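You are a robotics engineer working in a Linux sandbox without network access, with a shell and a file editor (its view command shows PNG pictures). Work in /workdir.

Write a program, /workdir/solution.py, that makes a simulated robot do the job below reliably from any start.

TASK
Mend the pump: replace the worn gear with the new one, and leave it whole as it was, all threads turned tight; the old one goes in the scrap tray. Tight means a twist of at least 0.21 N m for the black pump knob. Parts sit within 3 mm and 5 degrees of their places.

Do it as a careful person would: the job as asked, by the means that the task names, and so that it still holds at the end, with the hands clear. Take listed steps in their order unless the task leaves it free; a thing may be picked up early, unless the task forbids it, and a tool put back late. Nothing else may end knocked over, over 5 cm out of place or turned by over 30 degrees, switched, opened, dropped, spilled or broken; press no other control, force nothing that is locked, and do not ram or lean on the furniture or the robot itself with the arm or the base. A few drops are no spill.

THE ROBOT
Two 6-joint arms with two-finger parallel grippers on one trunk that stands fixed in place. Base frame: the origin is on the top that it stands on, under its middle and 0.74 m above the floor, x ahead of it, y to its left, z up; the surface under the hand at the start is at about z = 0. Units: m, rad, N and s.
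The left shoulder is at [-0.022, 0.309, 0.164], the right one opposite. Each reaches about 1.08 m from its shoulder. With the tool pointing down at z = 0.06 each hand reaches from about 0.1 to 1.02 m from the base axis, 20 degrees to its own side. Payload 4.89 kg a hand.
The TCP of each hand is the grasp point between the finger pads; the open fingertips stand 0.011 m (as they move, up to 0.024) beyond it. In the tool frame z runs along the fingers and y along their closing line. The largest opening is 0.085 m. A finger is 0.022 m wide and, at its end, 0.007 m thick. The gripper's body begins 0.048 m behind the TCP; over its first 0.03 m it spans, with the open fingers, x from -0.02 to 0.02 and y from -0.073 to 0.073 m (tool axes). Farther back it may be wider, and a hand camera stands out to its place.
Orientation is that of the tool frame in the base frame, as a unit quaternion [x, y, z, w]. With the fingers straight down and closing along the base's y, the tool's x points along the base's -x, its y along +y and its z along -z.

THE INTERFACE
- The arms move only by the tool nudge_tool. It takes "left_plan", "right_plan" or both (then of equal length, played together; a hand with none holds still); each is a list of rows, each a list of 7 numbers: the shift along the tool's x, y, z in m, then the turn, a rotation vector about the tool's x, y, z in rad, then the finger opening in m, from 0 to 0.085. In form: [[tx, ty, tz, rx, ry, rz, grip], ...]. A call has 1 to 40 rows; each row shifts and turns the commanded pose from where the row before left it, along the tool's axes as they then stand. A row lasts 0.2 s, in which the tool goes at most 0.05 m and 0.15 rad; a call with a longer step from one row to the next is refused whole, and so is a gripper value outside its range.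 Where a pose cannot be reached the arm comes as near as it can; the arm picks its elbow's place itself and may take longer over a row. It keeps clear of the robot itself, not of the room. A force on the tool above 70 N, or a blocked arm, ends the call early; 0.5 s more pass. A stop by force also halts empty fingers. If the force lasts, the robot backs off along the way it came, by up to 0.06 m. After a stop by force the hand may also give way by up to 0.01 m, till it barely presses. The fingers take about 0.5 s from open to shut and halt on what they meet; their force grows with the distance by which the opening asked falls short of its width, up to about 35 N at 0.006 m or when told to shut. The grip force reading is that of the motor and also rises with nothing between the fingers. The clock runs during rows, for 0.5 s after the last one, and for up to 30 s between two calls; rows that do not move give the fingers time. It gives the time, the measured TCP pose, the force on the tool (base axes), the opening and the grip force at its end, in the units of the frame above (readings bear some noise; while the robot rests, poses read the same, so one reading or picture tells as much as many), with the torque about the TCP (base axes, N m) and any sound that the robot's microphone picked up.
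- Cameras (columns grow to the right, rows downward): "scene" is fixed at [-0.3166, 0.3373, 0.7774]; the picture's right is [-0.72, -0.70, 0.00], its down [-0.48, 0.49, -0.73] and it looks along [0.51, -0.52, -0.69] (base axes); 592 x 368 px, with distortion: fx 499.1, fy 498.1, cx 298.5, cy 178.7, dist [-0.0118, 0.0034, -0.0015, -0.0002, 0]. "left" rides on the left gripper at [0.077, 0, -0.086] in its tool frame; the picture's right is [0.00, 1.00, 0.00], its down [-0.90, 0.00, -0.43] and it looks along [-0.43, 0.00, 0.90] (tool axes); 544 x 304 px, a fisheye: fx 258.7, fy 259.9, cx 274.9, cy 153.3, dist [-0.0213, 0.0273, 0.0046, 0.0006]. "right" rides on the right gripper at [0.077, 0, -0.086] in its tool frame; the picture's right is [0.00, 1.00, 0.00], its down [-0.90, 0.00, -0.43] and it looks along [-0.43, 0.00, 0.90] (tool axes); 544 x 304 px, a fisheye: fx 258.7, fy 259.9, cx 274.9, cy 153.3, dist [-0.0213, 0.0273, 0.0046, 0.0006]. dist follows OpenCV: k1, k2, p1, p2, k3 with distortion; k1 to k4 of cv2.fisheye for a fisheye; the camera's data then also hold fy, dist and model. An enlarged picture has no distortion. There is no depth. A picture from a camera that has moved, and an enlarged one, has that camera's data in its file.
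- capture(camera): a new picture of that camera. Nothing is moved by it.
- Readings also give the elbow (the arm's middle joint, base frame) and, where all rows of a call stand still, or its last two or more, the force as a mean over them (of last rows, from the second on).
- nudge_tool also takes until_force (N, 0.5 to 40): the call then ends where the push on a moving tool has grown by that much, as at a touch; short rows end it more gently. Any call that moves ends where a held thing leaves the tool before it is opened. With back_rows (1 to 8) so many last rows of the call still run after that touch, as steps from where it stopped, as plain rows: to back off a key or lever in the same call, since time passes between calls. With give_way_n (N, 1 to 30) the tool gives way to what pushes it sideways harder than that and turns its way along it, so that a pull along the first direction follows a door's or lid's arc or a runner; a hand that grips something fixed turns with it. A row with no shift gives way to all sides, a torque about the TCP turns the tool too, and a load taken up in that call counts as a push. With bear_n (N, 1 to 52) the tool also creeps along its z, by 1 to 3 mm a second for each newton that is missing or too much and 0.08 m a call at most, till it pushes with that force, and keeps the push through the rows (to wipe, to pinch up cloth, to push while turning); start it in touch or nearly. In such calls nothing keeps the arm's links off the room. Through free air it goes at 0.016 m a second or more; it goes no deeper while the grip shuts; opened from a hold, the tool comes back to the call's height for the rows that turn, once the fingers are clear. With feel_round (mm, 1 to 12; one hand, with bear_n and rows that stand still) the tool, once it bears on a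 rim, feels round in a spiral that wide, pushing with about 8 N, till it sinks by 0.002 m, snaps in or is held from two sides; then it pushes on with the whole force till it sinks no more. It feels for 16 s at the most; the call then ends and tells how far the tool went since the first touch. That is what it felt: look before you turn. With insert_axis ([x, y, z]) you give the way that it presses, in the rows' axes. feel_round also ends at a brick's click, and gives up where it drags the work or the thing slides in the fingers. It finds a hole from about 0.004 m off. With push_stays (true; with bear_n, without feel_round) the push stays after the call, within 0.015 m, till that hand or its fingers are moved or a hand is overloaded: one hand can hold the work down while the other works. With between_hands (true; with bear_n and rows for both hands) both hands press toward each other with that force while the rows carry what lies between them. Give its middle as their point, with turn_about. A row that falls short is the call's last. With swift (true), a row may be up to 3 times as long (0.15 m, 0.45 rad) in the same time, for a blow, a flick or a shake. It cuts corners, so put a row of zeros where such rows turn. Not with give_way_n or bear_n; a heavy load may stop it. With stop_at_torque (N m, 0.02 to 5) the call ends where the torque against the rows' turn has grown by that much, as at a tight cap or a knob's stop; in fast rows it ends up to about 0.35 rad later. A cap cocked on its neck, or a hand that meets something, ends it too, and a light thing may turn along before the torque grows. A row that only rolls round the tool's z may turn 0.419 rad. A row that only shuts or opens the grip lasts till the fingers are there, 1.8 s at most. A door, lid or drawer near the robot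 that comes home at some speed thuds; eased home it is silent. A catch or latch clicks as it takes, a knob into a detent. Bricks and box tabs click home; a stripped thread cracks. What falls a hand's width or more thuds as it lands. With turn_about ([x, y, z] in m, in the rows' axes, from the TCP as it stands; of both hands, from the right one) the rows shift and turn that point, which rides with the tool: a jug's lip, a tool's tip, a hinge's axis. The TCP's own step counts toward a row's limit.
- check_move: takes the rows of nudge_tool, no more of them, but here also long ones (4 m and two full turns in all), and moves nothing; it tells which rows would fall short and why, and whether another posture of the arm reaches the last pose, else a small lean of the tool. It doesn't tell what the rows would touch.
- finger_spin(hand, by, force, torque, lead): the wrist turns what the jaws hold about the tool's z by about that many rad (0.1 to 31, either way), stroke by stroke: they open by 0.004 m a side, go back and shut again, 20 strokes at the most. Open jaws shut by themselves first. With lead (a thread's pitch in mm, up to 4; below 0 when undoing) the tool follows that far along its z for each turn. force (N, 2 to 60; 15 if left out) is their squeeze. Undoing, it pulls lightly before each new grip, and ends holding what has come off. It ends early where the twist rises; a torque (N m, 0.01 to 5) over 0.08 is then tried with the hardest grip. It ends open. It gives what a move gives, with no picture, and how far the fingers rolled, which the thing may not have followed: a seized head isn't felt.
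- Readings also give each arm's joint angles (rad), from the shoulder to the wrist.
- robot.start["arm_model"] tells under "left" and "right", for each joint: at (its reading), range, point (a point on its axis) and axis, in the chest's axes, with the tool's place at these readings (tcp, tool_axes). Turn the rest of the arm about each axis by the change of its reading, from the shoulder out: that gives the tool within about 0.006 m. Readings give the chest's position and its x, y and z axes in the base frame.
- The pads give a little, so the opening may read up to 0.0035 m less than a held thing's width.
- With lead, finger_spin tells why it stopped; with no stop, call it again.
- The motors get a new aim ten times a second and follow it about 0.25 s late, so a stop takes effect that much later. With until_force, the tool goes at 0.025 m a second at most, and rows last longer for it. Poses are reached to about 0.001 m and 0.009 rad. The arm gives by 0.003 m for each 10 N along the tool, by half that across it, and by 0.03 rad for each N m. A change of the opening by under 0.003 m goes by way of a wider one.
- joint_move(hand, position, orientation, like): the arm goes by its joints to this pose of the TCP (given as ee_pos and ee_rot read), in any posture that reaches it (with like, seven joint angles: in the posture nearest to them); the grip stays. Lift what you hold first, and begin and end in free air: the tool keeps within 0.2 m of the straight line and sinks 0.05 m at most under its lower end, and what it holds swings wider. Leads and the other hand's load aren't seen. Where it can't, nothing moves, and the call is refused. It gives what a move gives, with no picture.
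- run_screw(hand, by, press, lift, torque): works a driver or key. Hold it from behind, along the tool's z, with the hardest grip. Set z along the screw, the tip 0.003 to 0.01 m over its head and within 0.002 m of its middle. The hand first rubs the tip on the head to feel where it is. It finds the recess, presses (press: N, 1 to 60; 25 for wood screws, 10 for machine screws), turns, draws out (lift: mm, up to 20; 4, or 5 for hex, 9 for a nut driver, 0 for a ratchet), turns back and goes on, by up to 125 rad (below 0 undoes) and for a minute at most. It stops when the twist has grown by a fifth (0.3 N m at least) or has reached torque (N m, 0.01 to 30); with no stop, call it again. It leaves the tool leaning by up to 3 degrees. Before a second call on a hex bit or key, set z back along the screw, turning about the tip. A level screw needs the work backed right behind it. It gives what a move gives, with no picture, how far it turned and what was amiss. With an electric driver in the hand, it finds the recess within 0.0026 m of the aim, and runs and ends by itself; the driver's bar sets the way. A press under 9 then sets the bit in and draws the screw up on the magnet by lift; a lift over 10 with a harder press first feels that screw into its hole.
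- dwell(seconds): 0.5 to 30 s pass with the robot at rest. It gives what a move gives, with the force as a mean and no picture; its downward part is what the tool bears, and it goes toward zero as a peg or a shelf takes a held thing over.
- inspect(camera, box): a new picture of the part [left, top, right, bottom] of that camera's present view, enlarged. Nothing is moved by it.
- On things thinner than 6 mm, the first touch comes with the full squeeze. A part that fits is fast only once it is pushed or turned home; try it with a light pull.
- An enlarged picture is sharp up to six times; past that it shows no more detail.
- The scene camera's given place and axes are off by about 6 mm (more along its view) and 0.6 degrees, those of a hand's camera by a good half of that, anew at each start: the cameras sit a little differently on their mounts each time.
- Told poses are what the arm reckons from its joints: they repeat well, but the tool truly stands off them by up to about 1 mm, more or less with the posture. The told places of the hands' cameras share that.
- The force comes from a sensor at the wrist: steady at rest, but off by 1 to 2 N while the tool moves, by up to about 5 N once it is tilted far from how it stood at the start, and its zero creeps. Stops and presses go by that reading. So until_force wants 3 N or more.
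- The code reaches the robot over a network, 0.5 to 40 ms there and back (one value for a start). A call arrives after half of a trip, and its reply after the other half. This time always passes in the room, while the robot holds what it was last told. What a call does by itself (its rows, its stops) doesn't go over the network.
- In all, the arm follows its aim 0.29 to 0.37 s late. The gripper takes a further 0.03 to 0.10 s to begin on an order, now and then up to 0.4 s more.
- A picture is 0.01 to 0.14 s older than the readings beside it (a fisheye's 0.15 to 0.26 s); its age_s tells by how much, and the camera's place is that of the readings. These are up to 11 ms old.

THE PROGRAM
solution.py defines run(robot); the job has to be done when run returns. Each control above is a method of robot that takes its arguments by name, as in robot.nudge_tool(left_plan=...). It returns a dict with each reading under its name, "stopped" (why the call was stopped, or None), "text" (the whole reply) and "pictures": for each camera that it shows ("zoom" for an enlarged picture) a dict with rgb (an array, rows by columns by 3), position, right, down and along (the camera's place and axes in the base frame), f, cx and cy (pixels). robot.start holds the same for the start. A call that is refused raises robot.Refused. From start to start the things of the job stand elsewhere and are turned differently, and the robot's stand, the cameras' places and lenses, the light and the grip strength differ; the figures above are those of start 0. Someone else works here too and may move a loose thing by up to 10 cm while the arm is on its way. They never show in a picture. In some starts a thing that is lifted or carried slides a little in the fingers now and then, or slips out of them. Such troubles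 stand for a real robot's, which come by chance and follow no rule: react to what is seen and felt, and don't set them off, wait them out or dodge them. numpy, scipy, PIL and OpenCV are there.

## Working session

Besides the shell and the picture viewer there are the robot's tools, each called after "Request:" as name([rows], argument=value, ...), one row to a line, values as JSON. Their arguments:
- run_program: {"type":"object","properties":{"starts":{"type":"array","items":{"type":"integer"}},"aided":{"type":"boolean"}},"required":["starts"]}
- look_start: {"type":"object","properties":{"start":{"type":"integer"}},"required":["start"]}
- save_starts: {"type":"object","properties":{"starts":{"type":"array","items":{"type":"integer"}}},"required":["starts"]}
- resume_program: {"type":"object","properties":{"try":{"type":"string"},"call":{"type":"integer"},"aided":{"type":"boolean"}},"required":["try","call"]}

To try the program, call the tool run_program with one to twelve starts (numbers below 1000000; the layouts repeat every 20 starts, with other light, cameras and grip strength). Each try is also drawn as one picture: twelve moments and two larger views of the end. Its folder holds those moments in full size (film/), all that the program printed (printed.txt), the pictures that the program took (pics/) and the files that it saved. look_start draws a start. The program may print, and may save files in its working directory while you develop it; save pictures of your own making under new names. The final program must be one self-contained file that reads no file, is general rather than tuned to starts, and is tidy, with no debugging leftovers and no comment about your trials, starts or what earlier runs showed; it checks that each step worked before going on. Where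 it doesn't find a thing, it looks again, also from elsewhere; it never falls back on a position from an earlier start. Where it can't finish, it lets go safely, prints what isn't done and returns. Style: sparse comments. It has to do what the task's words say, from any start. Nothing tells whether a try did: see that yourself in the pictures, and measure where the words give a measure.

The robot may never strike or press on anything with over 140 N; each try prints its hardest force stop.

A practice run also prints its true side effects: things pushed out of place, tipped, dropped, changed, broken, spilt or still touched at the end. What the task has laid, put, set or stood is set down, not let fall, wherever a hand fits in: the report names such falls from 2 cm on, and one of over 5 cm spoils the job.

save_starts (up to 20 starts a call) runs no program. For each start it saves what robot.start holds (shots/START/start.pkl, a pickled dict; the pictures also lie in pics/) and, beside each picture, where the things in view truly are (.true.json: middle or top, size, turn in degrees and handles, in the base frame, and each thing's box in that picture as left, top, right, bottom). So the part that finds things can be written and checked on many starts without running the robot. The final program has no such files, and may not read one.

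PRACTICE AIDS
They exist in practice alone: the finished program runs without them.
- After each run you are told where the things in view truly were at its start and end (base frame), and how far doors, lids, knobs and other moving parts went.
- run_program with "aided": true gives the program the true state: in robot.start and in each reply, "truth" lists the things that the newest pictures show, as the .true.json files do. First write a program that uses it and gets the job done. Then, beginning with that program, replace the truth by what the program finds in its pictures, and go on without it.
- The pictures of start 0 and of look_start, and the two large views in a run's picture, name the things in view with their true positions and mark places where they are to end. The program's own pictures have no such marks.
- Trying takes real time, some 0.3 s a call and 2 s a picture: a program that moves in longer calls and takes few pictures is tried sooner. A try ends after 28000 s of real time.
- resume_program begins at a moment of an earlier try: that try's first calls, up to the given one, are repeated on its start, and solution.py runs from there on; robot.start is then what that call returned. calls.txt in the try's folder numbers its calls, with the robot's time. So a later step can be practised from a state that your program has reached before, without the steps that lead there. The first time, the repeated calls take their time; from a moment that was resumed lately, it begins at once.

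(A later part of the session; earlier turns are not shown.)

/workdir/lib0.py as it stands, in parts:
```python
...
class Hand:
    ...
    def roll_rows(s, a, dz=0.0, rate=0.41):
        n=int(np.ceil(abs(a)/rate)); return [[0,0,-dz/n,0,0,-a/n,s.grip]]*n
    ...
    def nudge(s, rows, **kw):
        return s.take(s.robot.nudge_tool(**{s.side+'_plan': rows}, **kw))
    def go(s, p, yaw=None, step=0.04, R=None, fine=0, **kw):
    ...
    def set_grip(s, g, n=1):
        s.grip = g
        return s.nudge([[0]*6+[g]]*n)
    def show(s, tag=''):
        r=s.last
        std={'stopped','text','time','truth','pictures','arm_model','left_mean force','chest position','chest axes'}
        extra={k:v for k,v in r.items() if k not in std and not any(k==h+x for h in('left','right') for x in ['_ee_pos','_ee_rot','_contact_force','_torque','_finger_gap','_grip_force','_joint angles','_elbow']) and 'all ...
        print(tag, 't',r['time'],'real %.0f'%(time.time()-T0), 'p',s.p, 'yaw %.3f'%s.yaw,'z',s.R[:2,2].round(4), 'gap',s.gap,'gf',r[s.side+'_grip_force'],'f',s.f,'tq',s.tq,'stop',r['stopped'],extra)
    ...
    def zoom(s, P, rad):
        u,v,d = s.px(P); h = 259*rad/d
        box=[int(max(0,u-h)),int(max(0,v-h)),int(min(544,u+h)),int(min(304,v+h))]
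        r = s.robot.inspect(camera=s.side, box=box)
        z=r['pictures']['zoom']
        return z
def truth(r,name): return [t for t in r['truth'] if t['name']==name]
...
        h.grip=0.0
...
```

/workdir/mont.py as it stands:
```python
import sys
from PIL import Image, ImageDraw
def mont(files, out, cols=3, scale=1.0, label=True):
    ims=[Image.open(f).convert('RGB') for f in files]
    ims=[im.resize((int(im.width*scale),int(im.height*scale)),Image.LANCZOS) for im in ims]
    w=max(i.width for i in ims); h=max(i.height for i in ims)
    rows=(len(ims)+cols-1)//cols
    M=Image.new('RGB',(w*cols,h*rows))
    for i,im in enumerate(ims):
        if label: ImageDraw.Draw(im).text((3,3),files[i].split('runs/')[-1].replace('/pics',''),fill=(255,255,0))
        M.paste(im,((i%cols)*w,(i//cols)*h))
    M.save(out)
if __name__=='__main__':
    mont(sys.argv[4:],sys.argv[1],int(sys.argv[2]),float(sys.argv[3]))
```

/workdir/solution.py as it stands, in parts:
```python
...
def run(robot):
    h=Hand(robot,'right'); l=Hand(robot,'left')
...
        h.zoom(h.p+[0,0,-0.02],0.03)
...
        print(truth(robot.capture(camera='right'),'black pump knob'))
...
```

```bash
cd /workdir; cat runs/005_start0/printed.txt | cut -c1-120; cat runs/006_start1/printed.txt | cut -c1-200
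```

```text
wall 1798014616.1654267
 t 6.2 real 10 p [ 0.3996 -0.2503  0.3802] yaw -0.002 z [-0.    -0.006] gap 0.0852 gf 0.1 f [-0.2 -0.4 -0.6] tq [ 0.08 -
 t 8.2 real 14 p [ 0.2493 -0.1495  0.2007] yaw -0.002 z [-0.002  0.004] gap 0.0852 gf 0.1 f [ 0.2  0.4 -0.2] tq [-0.03  
still t 9.0 real 15 p [ 0.2498 -0.1496  0.201 ] yaw -0.002 z [-0.002  0.008] gap 0.0852 gf 0.0 f [0.1 0.2 0.1] tq [-0.03
still t 9.9 real 16 p [ 0.2498 -0.1496  0.201 ] yaw -0.002 z [-0.002  0.008] gap 0.0852 gf 0.1 f [0.2 0.3 0.1] tq [-0.04
still t 10.7 real 17 p [ 0.2498 -0.1496  0.201 ] yaw -0.002 z [-0.002  0.008] gap 0.0852 gf 0.1 f [ 0.2  0.6 -0.1] tq [-
x0.0002 t 11.5 real 18 p [ 0.2498 -0.1496  0.201 ] yaw -0.002 z [-0.002  0.008] gap 0.0852 gf 0.1 f [0.1 0.5 0.3] tq [-0
x0.0002 t 12.4 real 20 p [ 0.2498 -0.1496  0.201 ] yaw -0.002 z [-0.002  0.008] gap 0.0852 gf 0.1 f [0.3 0.3 0.1] tq [-0
x0.0002 t 13.2 real 21 p [ 0.2491 -0.1488  0.2014] yaw -0.002 z [-0.002  0.008] gap 0.0852 gf 0.1 f [0.5 0.1 0.2] tq [ 0
x0.0002 t 14.1 real 22 p [ 0.2491 -0.1488  0.2014] yaw -0.002 z [-0.002  0.008] gap 0.0852 gf 0.0 f [0.7 0.2 0. ] tq [-0
x0.0002 t 14.9 real 23 p [ 0.2491 -0.1488  0.2014] yaw -0.002 z [-0.002  0.008] gap 0.0852 gf 0.0 f [0.7 0.3 0.2] tq [-0
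x0.0002 t 15.7 real 24 p [ 0.2486 -0.1495  0.2012] yaw -0.002 z [-0.002  0.008] gap 0.0852 gf 0.1 f [ 0.7  0.  -0.2] tq 
x-0.0002 t 16.6 real 25 p [ 0.2486 -0.1495  0.2013] yaw -0.002 z [-0.002  0.008] gap 0.0852 gf 0.1 f [ 0.8  0.1 -0.1] tq
x-0.0002 t 17.4 real 27 p [ 0.2493 -0.149   0.2015] yaw -0.002 z [-0.002  0.008] gap 0.0852 gf 0.0 f [0.7 0.7 0.2] tq [-
x-0.0002 t 18.2 real 29 p [ 0.2493 -0.1491  0.2014] yaw -0.002 z [-0.002  0.008] gap 0.0852 gf 0.0 f [0.5 0.8 0. ] tq [-
x-0.0002 t 19.1 real 30 p [ 0.2493 -0.1491  0.2014] yaw -0.002 z [-0.002  0.008] gap 0.0852 gf 0.1 f [0.8 0.5 0.3] tq [-
x-0.0002 t 19.9 real 31 p [ 0.2499 -0.1498  0.2012] yaw -0.002 z [-0.002  0.008] gap 0.0852 gf 0.0 f [ 0.3  0.3 -0.1] tq
x-0.0002 t 20.7 real 32 p [ 0.2499 -0.1498  0.2012] yaw -0.002 z [-0.002  0.008] gap 0.0852 gf 0.0 f [ 0.5  0.4 -0.1] tq
y0.0004 t 22.0 real 34 p [ 0.2499 -0.1498  0.2012] yaw -0.002 z [-0.002  0.008] gap 0.0852 gf 0.0 f [ 0.3  0.4 -0.2] tq 
y0.0004 t 23.2 real 36 p [ 0.25   -0.1483  0.201 ] yaw -0.002 z [-0.002  0.008] gap 0.0852 gf 0.0 f [0.4 0.5 0.3] tq [-0
y0.0004 t 24.4 real 38 p [ 0.25   -0.1483  0.201 ] yaw -0.002 z [-0.002  0.008] gap 0.0852 gf 0.1 f [ 0.3  0.2 -0.2] tq 
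y-0.0004 t 25.7 real 40 p [ 0.25   -0.1483  0.201 ] yaw -0.002 z [-0.002  0.008] gap 0.0852 gf 0.1 f [0.3 0.2 0.2] tq [-
y-0.0004 t 26.9 real 41 p [ 0.25   -0.1483  0.201 ] yaw -0.002 z [-0.002  0.008] gap 0.0852 gf 0.1 f [0.4 0.5 0.1] tq [-
y-0.0004 t 28.1 real 42 p [ 0.2499 -0.1496  0.201 ] yaw -0.002 z [-0.002  0.008] gap 0.0852 gf 0.0 f [0.2 0.1 0.2] tq [-
z0.01 t 29.0 real 44 p [ 0.25   -0.1495  0.1911] yaw -0.002 z [-0.002  0.008] gap 0.0852 gf 0.0 f [ 0.3  0.2 -0.4] tq [-
z-0.01 t 29.8 real 46 p [ 0.2495 -0.1495  0.2016] yaw -0.002 z [-0.002  0.008] gap 0.0852 gf 0.1 f [-0.1  0.2  0.1] tq [
z0.01 t 30.7 real 47 p [ 0.2499 -0.1495  0.1916] yaw -0.002 z [-0.002  0.008] gap 0.0852 gf 0.2 f [ 0.4  0.1 -0.2] tq [0
z-0.01 t 31.5 real 49 p [ 0.2496 -0.1495  0.2014] yaw -0.002 z [-0.002  0.008] gap 0.0852 gf 0.0 f [ 0.1  0.2 -0.3] tq [
z0.01 t 32.3 real 50 p [ 0.2499 -0.1498  0.1917] yaw -0.002 z [-0.002  0.008] gap 0.0852 gf 0.1 f [0.3 0.5 0. ] tq [-0.0
z-0.01 t 33.2 real 51 p [ 0.2496 -0.1495  0.2012] yaw -0.002 z [-0.002  0.008] gap 0.0852 gf 0.1 f [0.3 0.  0. ] tq [-0.
zs0.01 t 35.2 real 54 p [ 0.2497 -0.1493  0.1914] yaw -0.002 z [-0.002  0.008] gap 0.0852 gf 0.1 f [ 0.1  0.4 -0.8] tq [
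zs-0.01 t 37.2 real 57 p [ 0.2497 -0.1496  0.2015] yaw -0.002 z [-0.002  0.008] gap 0.0852 gf 0.0 f [ 0.   0.1 -0.2] tq 
zs0.01 t 39.3 real 60 p [ 0.2497 -0.1493  0.191 ] yaw -0.002 z [-0.002  0.008] gap 0.0852 gf 0.0 f [0.2 0.4 0.3] tq [-0.
zs-0.01 t 41.3 real 63 p [ 0.2495 -0.1495  0.2014] yaw -0.002 z [-0.002  0.008] gap 0.0852 gf 0.1 f [ 0.1  0.2 -0.2] tq 
rx0.003 t 42.1 real 64 p [ 0.2495 -0.1495  0.2014] yaw -0.002 z [-0.002  0.008] gap 0.0852 gf 0.0 f [ 0.5  0.3 -0.1] tq 
rx0.003 t 43.0 real 65 p [ 0.2495 -0.1495  0.2014] yaw -0.002 z [-0.002  0.008] gap 0.0852 gf 0.0 f [ 0.4  0.2 -0.3] tq 
rx0.003 t 43.8 real 66 p [ 0.2498 -0.1494  0.2015] yaw -0.002 z [-0.002 -0.004] gap 0.0852 gf 0.1 f [ 0.4  0.5 -0.1] tq 
rx-0.003 t 44.6 real 67 p [ 0.2498 -0.1493  0.2015] yaw -0.002 z [-0.002 -0.004] gap 0.0852 gf 0.0 f [ 0.5  0.6 -0.3] tq
rx-0.003 t 45.5 real 69 p [ 0.2497 -0.1494  0.2014] yaw -0.002 z [-0.002  0.006] gap 0.0852 gf 0.0 f [ 0.8  0.5 -0.4] tq
rx-0.003 t 46.3 real 70 p [ 0.2498 -0.1494  0.2015] yaw -0.002 z [-0.002  0.006] gap 0.0852 gf 0.1 f [ 0.8  0.7 -0.5] tq
wall 1798014685.5731776cat: runs/006_start1/printed.txt: No such file or directory
```

```bash
cd /workdir; cat >> lib0.py <<'E'
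def unscrew(h, K, y0, y1):
    h.grip=0.042
    h.go([K[0],K[1],0.135],y0); h.go([K[0],K[1],0.099],y0,step=0.015,fine=1)
    tot=0; a=y1-y0
    for i in range(12):
        h.grip=0.0
        h.nudge([[0]*6+[0.0]]+h.roll_rows(a,dz=a/6.283*0.001)+[[0,0,-0.002,0,0,0,0]]+[[0]*6+[0.0]]*3); tot+=a
        h.show('turns %.2f'%(tot/6.283))
        if h.last[h.side+'_mean force'][2]>-2.5 and tot>20: break
        h.nudge([[0,0,0.002,0,0,0,0],[0]*6+[0.0],[0]*6+[0.042]]+[r[:6]+[0.042] for r in h.roll_rows(-a)])
    h.go(h.p+[0,0,0.03],step=0.008); h.show('off')
def put(h, xy, z, yaw, opening):
    h.go([*xy,h.p[2]],yaw); h.go([*xy,z+0.008],yaw,step=0.02)
    h.go([*xy,z-0.006],yaw,step=0.003,until_force=4); h.show('put')
    h.set_grip(opening); h.go([*xy,0.14],yaw)
def above(h,P,dist,yaw):
    h.go(np.array(P)+[0.077*np.cos(yaw),0.077*np.sin(yaw),dist-0.086],yaw)
    h.nudge([[0]*6+[h.grip]])
E
cat > e3.py <<'E'
def run(robot):
    h=Hand(robot,'right'); l=Hand(robot,'left')
    l.go(l.p+[0,0,0.42-l.p[2]]); l.go([0.33,0.30,0.60],0); l.show()
    C=np.array(truth(robot.start,'white pump cover')[0]['centre']); G=np.array(truth(robot.start,'new gear')[0]['centre'])
    h.go(h.p+[0,0,0.38-h.p[2]]); h.go([C[0]+0.05,C[1],0.36],0); h.show()
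    Ks=[C+[0,-0.051,0.035],C+[0,0.051,0.035]]
    above(h,G+[0,0,0],0.13,0); h.zoom(G,0.025)
    h.go([G[0],G[1],0.09],0); h.zoom(G,0.028); h.go([G[0],G[1],0.15],0)
    for yaw in [0,-1.57,1.57,3.14]:
        above(h,C+[0,0,0.035],0.16,yaw)
        for K in Ks: h.zoom(K,0.024)
        h.zoom(C,0.075)
    for K,dy in zip(Ks,[0.0,0.06]):
        unscrew(h,K,-np.pi/2,-np.pi/2+5*np.pi/3)
        h.go(h.p+[0,0,0.01],0)
        h.zoom(h.p+[0,0,-0.02],0.03)
        put(h,(C[0]+0.09,C[1]-0.03+dy),0.029,0,0.045)
        print(truth(robot.capture(camera='right'),'black pump knob'))
    h.set_grip(0.075); h.go([C[0],C[1],0.14],np.pi/2); h.go([C[0],C[1],0.07],np.pi/2,step=0.02,fine=1)
    h.zoom(C,0.07)
    h.set_grip(0); h.show('cover'); h.zoom(C,0.07)
    for i in range(5):
        h.go(h.p+[0,0,0.012],step=0.003); h.show('lift')
    robot.capture(camera='right'); robot.inspect(camera="scene", box=[265,165,365,260])
    h.go([C[0]-0.04,C[1]+0.16,0.14],np.pi/2)
    robot.inspect(camera="scene", box=[285,195,345,245])
    put(h,(C[0]-0.0,C[1]+0.15),0.024,np.pi/2,0.075)
    print(truth(robot.capture(camera='right'),'white pump cover'))
    for yaw in [np.pi/2,0]:
        above(h,C+[0,0,-0.012],0.17,yaw); h.zoom(C+[0,0,-0.012],0.07); h.zoom(C+[0,0,-0.012],0.04)
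    h.go([C[0],C[1],0.11],0); h.zoom(C+[0,0,-0.012],0.04); h.zoom(C+[0,0,-0.012],0.07)
    for t in robot.capture(camera='right')['truth']: print(t)
    h.show()
E
cat lib0.py e3.py > solution.py
```

```text
(no output)
```

Request:
run_program(starts=[1], aided=true)

```text
start 1: the program crashed; ended at 18 s after 20 calls; force stops 0; side effects: none; picture: runs/006_start1/film.png
truly, at the start (base frame, m): new gear middle [0.224, -0.227, 0.018], turned -68.0 degrees; white pump cover middle [0.23, -0.02, 0.058], turned -90.0 degrees; black pump knob middle [0.23, 0.031, 0.082], turned -90.0 degrees; black pump knob middle [0.23, -0.071, 0.082], turned -90.0 degrees; scrap tray top [0.23, 0.25, 0.004], turned -87.0 degrees; leaflet middle [0.455, -0.152, 0.133], turned -101.0 degrees; grease carton middle [0.56, 0.41, 0.02], turned -82.0 degrees
truly, at the end (base frame, m): new gear middle [0.224, -0.227, 0.018], turned -68.0 degrees; white pump cover middle [0.23, -0.02, 0.058], turned -90.0 degrees; black pump knob middle [0.23, 0.031, 0.082], turned -90.0 degrees; black pump knob middle [0.23, -0.071, 0.082], turned -90.0 degrees; scrap tray top [0.23, 0.25, 0.004], turned -87.0 degrees; leaflet middle [0.455, -0.152, 0.133], turned -101.0 degrees; scrap tray middle [0.23, 0.25, 0.014], turned -87.0 degrees
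 t 3.0 real 4 p [0.3306 0.3002 0.5998] yaw 0.004 z [ 0.004 -0.002] gap 0.0851 gf 0.1 f [0.3 0.5 0.5] tq [-0.04  0.07 -0.01] stop None {}
 t 6.4 real 9 p [ 0.2801 -0.0198  0.3589] yaw -0.002 z [ 0.002 -0.004] gap 0.0851 gf 0.2 f [ 0.1  0.9 -0.7] tq [-0.11  0.02  0.01] stop None {}
Traceback (most recent call last):
  File "solution.py", line 95, in run
    for K in Ks: h.zoom(K,0.024)
                 ~~~~~~^^^^^^^^^
  File "solution.py", line 63, in zoom
    r = s.robot.inspect(camera=s.side, box=box)
Refused: -5 is not a number from 0 to 304
```

```bash
cd /workdir; d=$(ls -d runs/* | tail -1); echo $d; sed -e 's/stop None//' -e "s/'right_mean force'://" $d/printed.txt | cut -c1-215 | head -40; ls $d/pics/*.png | xargs -n1 basename | tr '\n' ' '
```

```text
runs/006_start1
 t 3.0 real 4 p [0.3306 0.3002 0.5998] yaw 0.004 z [ 0.004 -0.002] gap 0.0851 gf 0.1 f [0.3 0.5 0.5] tq [-0.04  0.07 -0.01]  {}
 t 6.4 real 9 p [ 0.2801 -0.0198  0.3589] yaw -0.002 z [ 0.002 -0.004] gap 0.0851 gf 0.2 f [ 0.1  0.9 -0.7] tq [-0.11  0.02  0.01]  {}
Traceback (most recent call last):
  File "solution.py", line 95, in run
    for K in Ks: h.zoom(K,0.024)
                 ~~~~~~^^^^^^^^^
  File "solution.py", line 63, in zoom
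    r = s.robot.inspect(camera=s.side, box=box)
Refused: -5 is not a number from 0 to 304
000_left.png 000_right.png 000_scene.png 008_zoom.png 010_zoom.png 015_zoom.png 016_zoom.png 017_zoom.png 022_zoom.png 
```

```bash
cd /workdir; python3 - <<'E'
s=open('lib0.py').read()
s=s.replace("        r = s.robot.inspect(camera=s.side, box=box)\n","        if box[2]-box[0]<20 or box[3]-box[1]<20: print('out of view'); return\n        r = s.robot.inspect(camera=s.side, box=box)\n")
s=s.replace("def above(h,P,dist,yaw):\n    h.go(np.array(P)+[0.077*np.cos(yaw),0.077*np.sin(yaw),dist-0.086],yaw)","def above(h,P,dist,yaw,b=0.06):\n    h.go(np.array(P)+[b*np.cos(yaw),b*np.sin(yaw),dist-0.086],yaw)")
open('lib0.py','w').write(s)
s=open('e3.py').read()
s=s.replace("above(h,C+[0,0,0.035],0.16,yaw)","above(h,C+[0,0,0.035],0.16,yaw,0.02 if abs(abs(yaw)-1.57)<0.1 else 0.06)")
open('e3.py','w').write(s)
E
cat lib0.py e3.py > solution.py
```

```text
(no output)
```

Request:
run_program(starts=[1], aided=true)

```text
start 1: the program ran to its end; ended at 214 s after 127 calls; force stops 0; side effects: none; picture: runs/007_start1/film.png
truly, at the start (base frame, m): new gear middle [0.224, -0.227, 0.018], turned -68.0 degrees; white pump cover middle [0.23, -0.02, 0.058], turned -90.0 degrees; black pump knob middle [0.23, 0.031, 0.082], turned -90.0 degrees; black pump knob middle [0.23, -0.071, 0.082], turned -90.0 degrees; scrap tray top [0.23, 0.25, 0.004], turned -87.0 degrees; leaflet middle [0.455, -0.152, 0.133], turned -101.0 degrees; grease carton middle [0.56, 0.41, 0.02], turned -82.0 degrees
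truly, at the end (base frame, m): steel drive gear middle [0.23, -0.004, 0.048], turned -90.0 degrees; new gear middle [0.224, -0.227, 0.018], turned -68.0 degrees; white pump cover middle [0.23, 0.129, 0.027], turned -90.0 degrees; black pump knob middle [0.321, 0.01, 0.012], turned -63.0 degrees; black pump knob middle [0.32, -0.05, 0.012], turned -61.0 degrees; worn gear middle [0.23, -0.036, 0.048], turned -72.0 degrees; scrap tray top [0.23, 0.25, 0.004], turned -87.0 degrees; leaflet middle [0.455, -0.152, 0.133], turned -101.0 degrees; scrap tray middle [0.23, 0.25, 0.014], turned -87.0 degrees
 0.9 -2.7] tq [-0.09  0.05 -0.02] stop None {}
lift t 198.4 real 459 p [ 0.2301 -0.0201  0.1177] yaw 1.574 z [-0.0014 -0.0014] gap 0.056 gf 30.0 f [ 1.1  1.4 -3.6] tq [-0.2   0.17 -0.01] stop None {}
lift t 200.2 real 463 p [ 0.2293 -0.0202  0.13  ] yaw 1.574 z [-0.      0.0057] gap 0.056 gf 30.7 f [ 0.1 -0.1 -2.7] tq [ 0.    0.01 -0.01] stop None {}
STOP stopped in row 2 (right hand): the force on the tool changed by as much as was asked; the commanded pose now lies on the row's line, as far along as the tool got
put t 205.6 real 489 p [0.23   0.1306 0.039 ] yaw 1.565 z [-0.0071  0.0014] gap 0.056 gf 30.7 f [ 0.7  0.4 -0.1] tq [0.02 0.13 0.  ] stop stopped in row 2 (right hand): the force on the tool changed by as much as was asked; the commanded pose now lies on the row's line, as far along as the tool got {'stopped in row 2 (right hand)': "the force on the tool changed by as much as was asked; the commanded pose now lies on the row's line, as far along as the tool got"}
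[{'name': 'white pump cover', 'centre': [0.23, 0.129, 0.027], 'size': [0.132, 0.056, 0.024], 'yaw': -90.0, 'tilt': 13, 'foot_top_z': [0.0, 0.054]}]
{'name': 'steel drive gear', 'centre': [0.23, -0.004, 0.048], 'size': [0.039, 0.038, 0.036], 'yaw': -90.0, 'tilt': 0, 'foot_top_z': [0.03, 0.066]}
{'name': 'new gear', 'centre': [0.224, -0.227, 0.018], 'size': [0.039, 0.038, 0.036], 'yaw': -68.0, 'tilt': 0, 'foot_top_z': [0.0, 0.036]}
{'name': 'white pump cover', 'centre': [0.23, 0.129, 0.027], 'size': [0.132, 0.056, 0.024], 'yaw': -90.0, 'tilt': 13, 'foot_top_z': [0.0, 0.054]}
{'name': 'black pump knob', 'centre': [0.321, 0.01, 0.012], 'size': [0.032, 0.032, 0.023], 'yaw': -63.0, 'tilt': 0, 'foot_top_z': [0.0, 0.023]}
{'name': 'black pump knob', 'centre': [0.32, -0.05, 0.012], 'size': [0.032, 0.032, 0.023], 'yaw': -61.0, 'tilt': 0, 'foot_top_z': [0.0, 0.023]}
{'name': 'worn gear', 'centre': [0.23, -0.036, 0.048], 'size': [0.039, 0.038, 0.036], 'yaw': -72.0, 'tilt': 0, 'foot_top_z': [0.03, 0.066]}
{'name': 'scrap tray', 'top': [0.23, 0.25, 0.004], 'size': [0.124, 0.094], 'yaw': -87.0}
{'name': 'leaflet', 'centre': [0.455, -0.152, 0.133], 'size': [0.42, 0.193, 0.265], 'yaw': -101.0, 'tilt': 0, 'foot_top_z': [0.0, 0.265]}
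{'name': 'scrap tray', 'centre': [0.23, 0.25, 0.014], 'size': [0.13, 0.1, 0.028], 'yaw': -87.0, 'tilt': 0, 'foot_top_z': [0.0, 0.028]}
 t 214.3 real 531 p [ 0.2293 -0.0197  0.1104] yaw 0.002 z [0.002 0.004] gap 0.0755 gf 0.0 f [2.1 0.5 0. ] tq [-0.06  0.31  0.01] stop None {}
```

```bash
cd /workdir; d=$(ls -d runs/* | tail -1); echo $d; sed -e 's/stop None//' -e "s/'right_mean force'://" -e 's/gf [0-9.]* f \[[^]]*\]//' $d/printed.txt | cut -c1-190 | head -36; ls $d/pics/*.png | xargs -n1 basename | tr '\n' ' '
```

```text
runs/007_start1
 t 3.0 real 4 p [0.3306 0.3002 0.5998] yaw 0.004 z [ 0.004 -0.002] gap 0.0851  tq [-0.04  0.07 -0.01]  {}
 t 6.4 real 8 p [ 0.2801 -0.0198  0.3589] yaw -0.002 z [ 0.002 -0.004] gap 0.0851  tq [-0.11  0.02  0.01]  {}
turns 0.83 t 35.8 real 106 p [ 0.2296 -0.0709  0.1   ] yaw 3.664 z [ 0.003  -0.0033] gap 0.0317  tq [-0.06 -0.04  0.03]  { [0.52, 1.33, -5.83]}
turns 1.67 t 44.2 real 128 p [ 0.2301 -0.0709  0.1011] yaw 3.666 z [-0.0019 -0.0005] gap 0.0317  tq [ 0.05 -0.02  0.03]  { [-0.03, 0.75, -6.39]}
turns 2.50 t 52.8 real 148 p [ 0.2301 -0.0708  0.1025] yaw 3.662 z [-0.0024  0.0014] gap 0.0317  tq [ 0.07 -0.03  0.  ]  { [1.19, 1.53, -6.9]}
turns 3.33 t 61.1 real 165 p [ 0.2299 -0.0709  0.1036] yaw 3.664 z [-0.0005  0.0019] gap 0.0317  tq [-0.11 -0.01  0.04]  { [0.84, 1.98, -6.32]}
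turns 4.17 t 69.5 real 181 p [ 0.2303 -0.0708  0.1051] yaw 3.666 z [-0.0005  0.0019] gap 0.0317  tq [ 0.13 -0.04  0.02]  { [0.4, 1.28, -5.61]}
turns 5.00 t 77.9 real 197 p [ 0.2298 -0.0711  0.1064] yaw 3.666 z [-0.0005  0.0019] gap 0.0317  tq [-0.14 -0.07 -0.01]  { [0.27, 1.74, -6.07]}
turns 5.83 t 86.4 real 212 p [ 0.2299 -0.071   0.1082] yaw 3.667 z [-0.0019 -0.0005] gap 0.0317  tq [-0.08  0.02  0.02]  { [0.68, 1.49, -5.82]}
turns 6.67 t 94.8 real 228 p [ 0.2297 -0.0709  0.1111] yaw 3.662 z [0. 0.] gap 0.0317  tq [-0.03  0.   -0.01]  { [-0.06, 0.18, -0.25]}
off t 96.2 real 232 p [ 0.2293 -0.071   0.1417] yaw 3.662 z [0. 0.] gap 0.0317  tq [-0.07 -0.01 -0.03]  {}
STOP stopped in row 4 (right hand): the force on the tool changed by as much as was asked; the commanded pose now lies on the row's line, as far along as the tool got
put t 103.6 real 253 p [ 0.3201 -0.0502  0.0327] yaw -0.000 z [-0.004 -0.002] gap 0.0317  tq [-0.02 -0.03  0.  ] stop stopped in row 4 (right hand): the force on the tool changed by as much 
[{'name': 'black pump knob', 'centre': [0.23, 0.031, 0.082], 'size': [0.032, 0.032, 0.023], 'yaw': -90.0, 'tilt': 0, 'foot_top_z': [0.07, 0.093]}, {'name': 'black pump knob', 'centre': [0.32
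turns 0.83 t 115.4 real 281 p [0.2298 0.0311 0.0998] yaw 3.666 z [0.0019 0.0005] gap 0.0317  tq [-0.17 -0.02 -0.01]  { [0.3, 2.14, -5.49]}
turns 1.67 t 123.7 real 304 p [0.2304 0.0314 0.1012] yaw 3.664 z [-0.0015  0.0058] gap 0.0317  tq [-0.15  0.05  0.02]  { [0.73, 3.14, -5.24]}
turns 2.50 t 132.1 real 322 p [0.2303 0.0312 0.1022] yaw 3.666 z [0.0014 0.0024] gap 0.0317  tq [-0.1   0.04  0.  ]  { [1.12, 1.83, -6.66]}
turns 3.33 t 140.7 real 338 p [0.23   0.0313 0.1038] yaw 3.670 z [0.0039 0.001 ] gap 0.0317  tq [-0.23 -0.06  0.03]  { [-0.12, 2.82, -5.62]}
turns 4.17 t 149.1 real 352 p [0.2303 0.0313 0.1047] yaw 3.664 z [0.0014 0.0024] gap 0.0317  tq [-0.02  0.01  0.02]  { [0.7, 1.85, -6.34]}
turns 5.00 t 157.5 real 369 p [0.2302 0.0311 0.1061] yaw 3.664 z [0.0039 0.001 ] gap 0.0317  tq [-0.39  0.06  0.03]  { [0.65, 2.82, -5.68]}
turns 5.83 t 165.8 real 386 p [0.2303 0.0312 0.1074] yaw 3.664 z [0.0033 0.003 ] gap 0.0317  tq [-0.16  0.1   0.03]  { [1.25, 2.33, -6.65]}
turns 6.67 t 174.2 real 402 p [0.2297 0.031  0.1114] yaw 3.668 z [-0.001   0.0039] gap 0.0317  tq [-0.15  0.04  0.01]  { [0.33, 0.69, -0.73]}
off t 175.6 real 405 p [0.2295 0.031  0.141 ] yaw 3.668 z [-0.001   0.0039] gap 0.0317  tq [-0.01  0.16 -0.01]  {}
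STOP stopped in row 4 (right hand): the force on the tool changed by as much as was asked; the commanded pose now lies on the row's line, as far along as the tool got
put t 183.1 real 422 p [0.32   0.0105 0.0327] yaw 0.004 z [0.004 0.   ] gap 0.0317  tq [-0.17  0.03  0.  ] stop stopped in row 4 (right hand): the force on the tool changed by as much as was
[{'name': 'black pump knob', 'centre': [0.321, 0.01, 0.012], 'size': [0.032, 0.032, 0.023], 'yaw': -63.0, 'tilt': 0, 'foot_top_z': [0.0, 0.023]}, {'name': 'black pump knob', 'centre': [0.32,
cover t 192.8 real 443 p [ 0.23   -0.0196  0.0699] yaw 1.574 z [-0.0014  0.0014] gap 0.056  tq [-0.21  0.21  0.  ]  { [0.19, 0.45, 0.84]}
lift t 194.2 real 448 p [ 0.2302 -0.0199  0.0816] yaw 1.574 z [-0.0014 -0.0014] gap 0.056  tq [-0.03  0.16 -0.01]  {}
lift t 195.6 real 451 p [ 0.2301 -0.0199  0.0937] yaw 1.574 z [-0.0014 -0.0014] gap 0.056  tq [-0.12  0.06  0.  ]  {}
lift t 197.0 real 456 p [ 0.2299 -0.02    0.1055] yaw 1.574 z [-0.0014 -0.0014] gap 0.056  tq [-0.09  0.05 -0.02]  {}
lift t 198.4 real 459 p [ 0.2301 -0.0201  0.1177] yaw 1.574 z [-0.0014 -0.0014] gap 0.056  tq [-0.2   0.17 -0.01]  {}
lift t 200.2 real 463 p [ 0.2293 -0.0202  0.13  ] yaw 1.574 z [-0.      0.0057] gap 0.056  tq [ 0.    0.01 -0.01]  {}
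STOP stopped in row 2 (right hand): the force on the tool changed by as much as was asked; the commanded pose now lies on the row's line, as far along as the tool got
put t 205.6 real 489 p [0.23   0.1306 0.039 ] yaw 1.565 z [-0.0071  0.0014] gap 0.056  tq [0.02 0.13 0.  ] stop stopped in row 2 (right hand): the force on the tool changed by as much as was
[{'name': 'white pump cover', 'centre': [0.23, 0.129, 0.027], 'size': [0.132, 0.056, 0.024], 'yaw': -90.0, 'tilt': 13, 'foot_top_z': [0.0, 0.054]}]
{'name': 'steel drive gear', 'centre': [0.23, -0.004, 0.048], 'size': [0.039, 0.038, 0.036], 'yaw': -90.0, 'tilt': 0, 'foot_top_z': [0.03, 0.066]}
000_left.png 000_right.png 000_scene.png 008_zoom.png 010_zoom.png 015_zoom.png 016_zoom.png 017_zoom.png 022_zoom.png 023_zoom.png 024_zoom.png 028_zoom.png 029_zoom.png 030_zoom.png 035_zoom.png 036_zoom.png 037_zoom.png 069_zoom.png 076_right.png 108_zoom.png 115_right.png 121_zoom.png 123_zoom.png 130_right.png 131_zoom.png 133_zoom.png 140_right.png 143_zoom.png 144_zoom.png 148_zoom.png 149_zoom.png 151_zoom.png 152_zoom.png 153_right.png 
```

```bash
cd /workdir; p=runs/007_start1/pics; python3 mont.py /tmp/a.png 3 1 $p/{008,010,144,148,151,152,121,123,133}_zoom.png
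```

```text
(no output)
```

View /tmp/a.png

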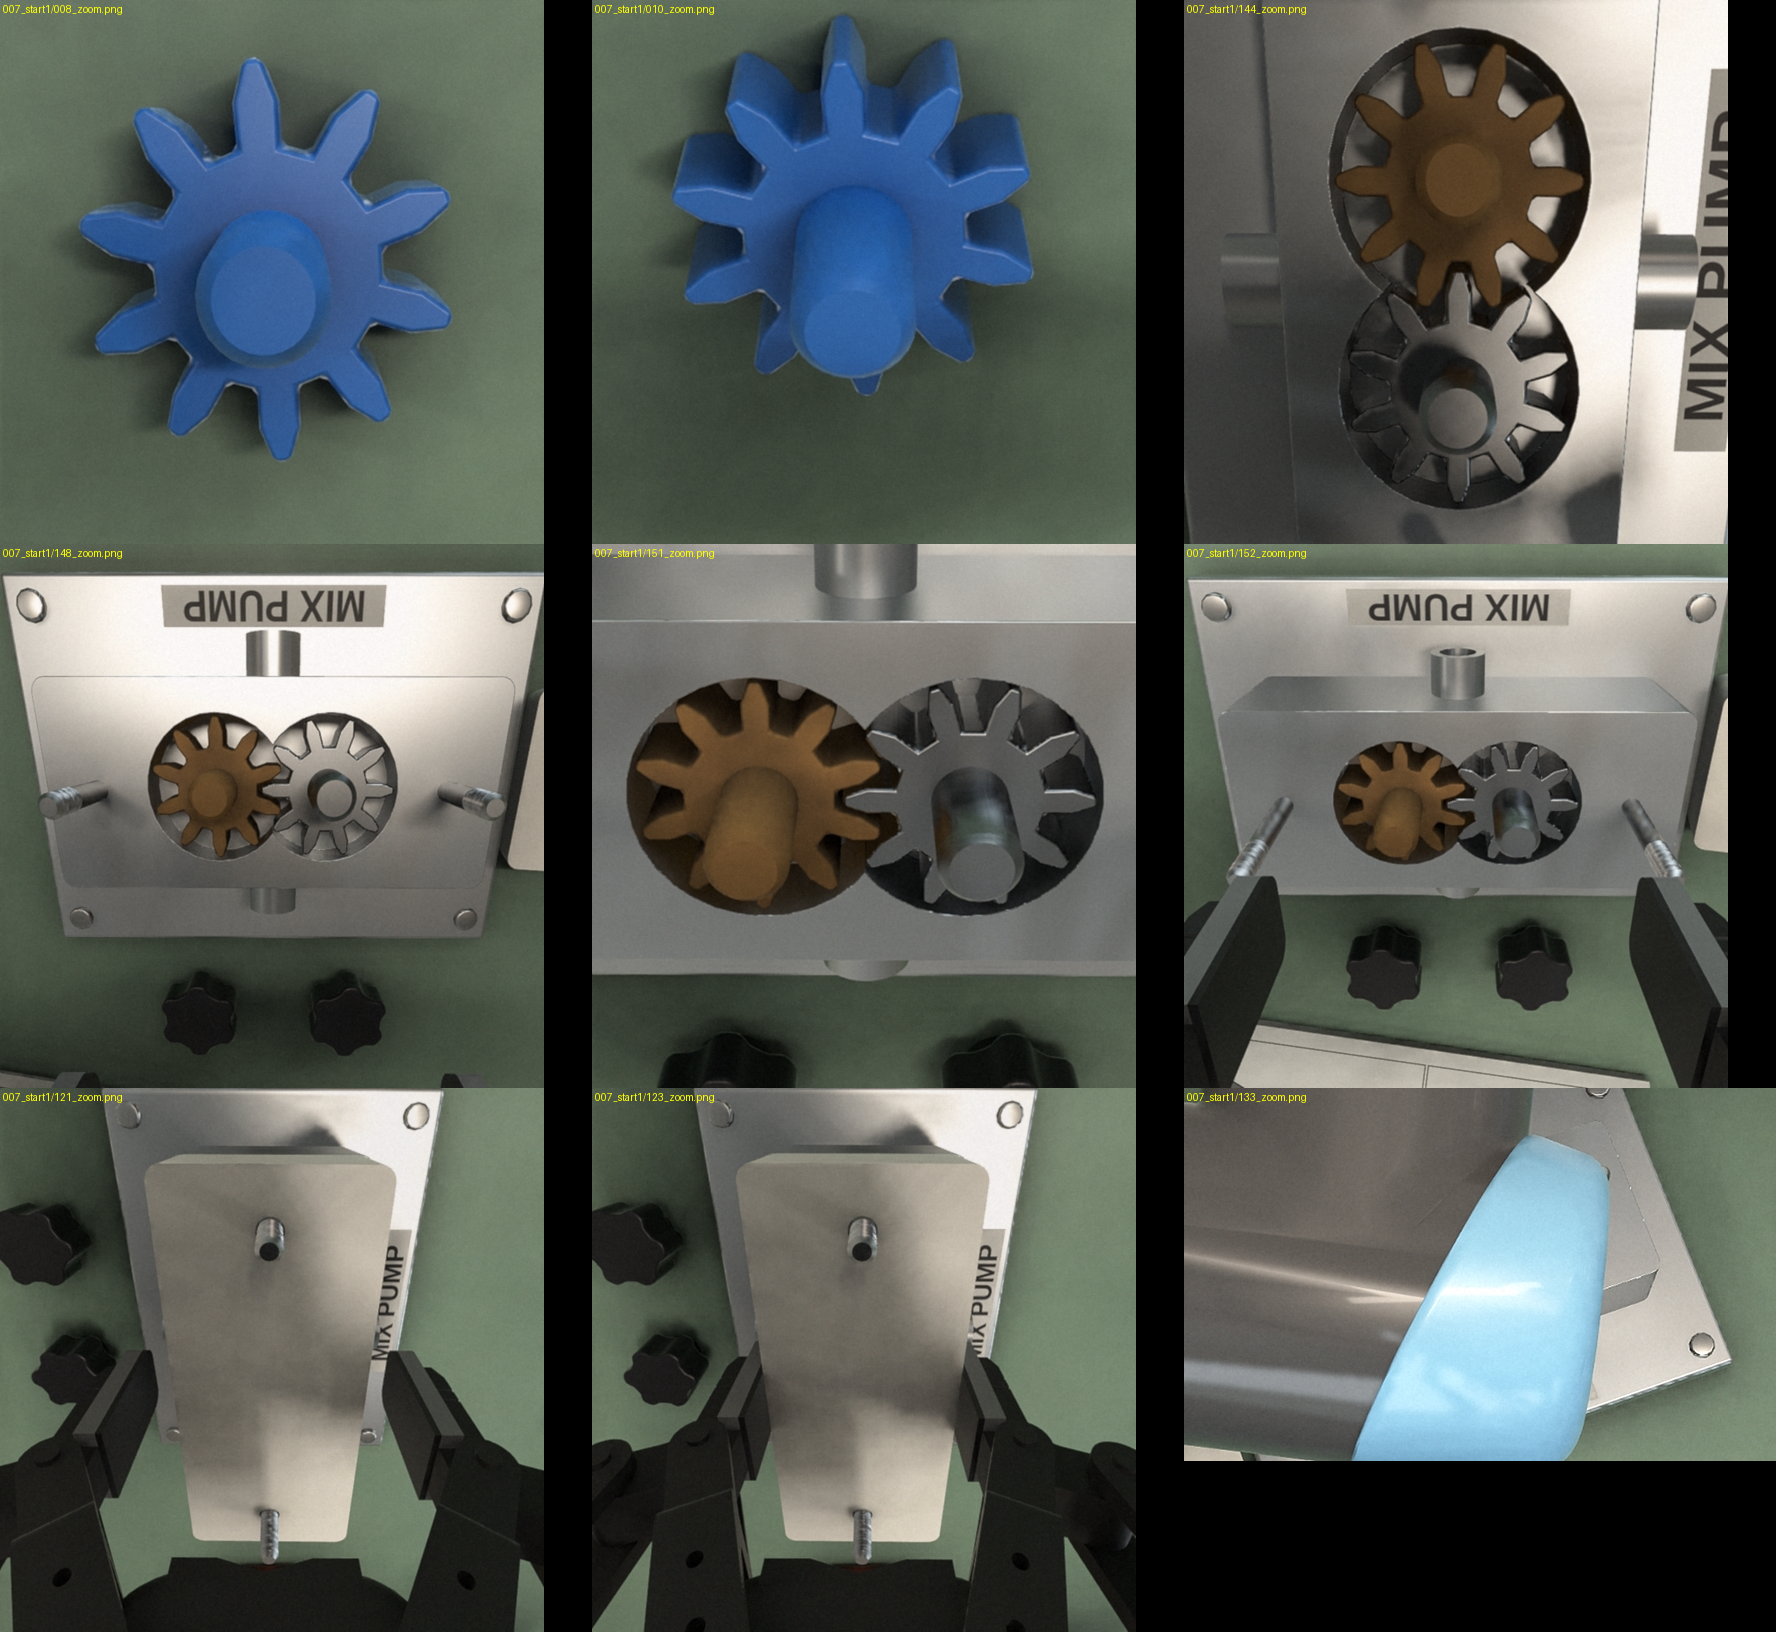

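```bash
cd /workdir; cat > dev0.py <<'E'
import json, numpy as np, cv2
from PIL import Image
np.set_printoptions(suppress=True,linewidth=200,precision=4)
def load(path):
    d=json.load(open(path.replace('.png','.json')))
    d={k:(np.array(v) if isinstance(v,list) else v) for k,v in d.items()}
    d['rgb']=np.array(Image.open(path).convert('RGB')); return d
E
cat > t1.py <<'E'
from dev0 import *
from scipy.optimize import least_squares
from scipy.spatial.transform import Rotation as Rot
P='runs/007_start1/pics/%03d_zoom.png'
def cam(d,c):
    R=np.c_[d['right'],d['down'],d['along']]; return d['position']+R@c[:3], R@Rot.from_rotvec(c[3:6]).as_matrix()
def proj(d,c,X):
    p,R=cam(d,c); v=(X-p)@R; return v[...,:2]/v[...,2:]*d['f']+[d['cx'],d['cy']]
def rect(d,c,C,half,res):
    g=np.arange(-half,half+1e-9,res); X=np.stack(np.broadcast_arrays(C[0]+g[None,:],C[1]-g[:,None],C[2]),-1)
    uv=proj(d,c,X).astype(np.float32); return cv2.remap(d['rgb'],uv[...,0],uv[...,1],cv2.INTER_CUBIC)
Ks=np.array([[0.23,-0.071,0.093],[0.23,0.031,0.093]])
ids=[(15,0),(16,1),(22,0),(23,1),(28,0),(29,1),(35,0),(36,1)]
c=np.zeros(6)
for it in range(3):
    obs=[];ims=[]
    for i,k in ids:
        d=load(P%i); im=rect(d,c,Ks[k],0.022,0.0001); ims.append(im)
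        g=cv2.GaussianBlur(im.astype(np.float32).mean(2),(0,0),1)
        v=np.median(g[200:240,200:240]); m=(np.abs(g-v)<0.3*v).astype(np.uint8); m=cv2.morphologyEx(m,cv2.MORPH_OPEN,np.ones((9,9),np.uint8))
        n,l=cv2.connectedComponents(m); m=l==l[220,220]; yy,xx=np.nonzero(m)
        X=Ks[k]+[(xx.mean()-220)*1e-4,-(yy.mean()-220)*1e-4,0]; obs.append((d,k,proj(d,c,X)))
        if it!=1: print(i,(X-Ks[k])*1000,np.sqrt(m.sum()/np.pi)*0.1)
    def res(x):
        K=Ks.copy(); K[:,:2]=x[6:].reshape(2,2)
        return np.r_[np.concatenate([(proj(d,x,K[k])-uv)/d['f']*0.16/0.0002 for d,k,uv in obs]),x[:3]/0.004,x[3:6]/0.006]
    x=least_squares(res,np.r_[c,Ks[:,:2].ravel()],x_scale=1e-3).x; c=x[:6]; Ks[:,:2]=x[6:].reshape(2,2); print(x)
np.save('/tmp/c.npy',x)
out=[ims[0],ims[1],ims[4],ims[5]]
G=np.array([0.224,-0.227,0.015])
a=np.hstack([rect(load(P%15),c,Ks[0],0.02,0.00005),rect(load(P%8),c,G,0.022,0.000055)[:801,:801]])
for k in range(0,1601,100): a[::4,k]=255
for k in range(0,801,100): a[k,::4]=255
Image.fromarray(a).save('/tmp/a.png')
E
python3 t1.py
```

```text
15 [ 0.0865 -1.3064  0.    ] 13.002458607847855
16 [-0.8186 -0.2163  0.    ] 13.411108011245346
22 [0.5496 2.7713 0.    ] 14.772181371527285
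23 [0.1862 1.1477 0.    ] 12.761788795695395
28 [-0.4218 -3.249   0.    ] 12.26668045547782
29 [ 1.2857 -3.9452  0.    ] 14.879744874589058
35 [-2.7848  3.2724  0.    ] 9.08205047369842
36 [ 1.3195 -0.4912  0.    ] 13.466887452311122
[ 0.001   0.0041 -0.012  -0.0002 -0.0059  0.0174  0.228  -0.0745  0.2313  0.0342]
[ 0.0015  0.0051 -0.0136  0.003  -0.0092  0.0234  0.227  -0.0745  0.2315  0.0347]
15 [ 0.7758 -1.0054  0.    ] 14.402313610377576
16 [-1.4778  2.0598  0.    ] 14.683460706104974
22 [ 2.3486 -0.8506  0.    ] 16.193322211276065
23 [-0.2842 -0.9361  0.    ] 14.018606943309686
28 [ 0.0332 -1.2358  0.    ] 13.261095837824222
29 [ 0.8044 -0.6427  0.    ] 16.310349088174142
35 [-2.458   2.8819  0.    ] 7.943060023724431
36 [ 1.5335 -0.9726  0.    ] 14.656555181555897
[ 0.0017  0.0052 -0.0138  0.0035 -0.0104  0.0237  0.2268 -0.0745  0.2315  0.0348]
```

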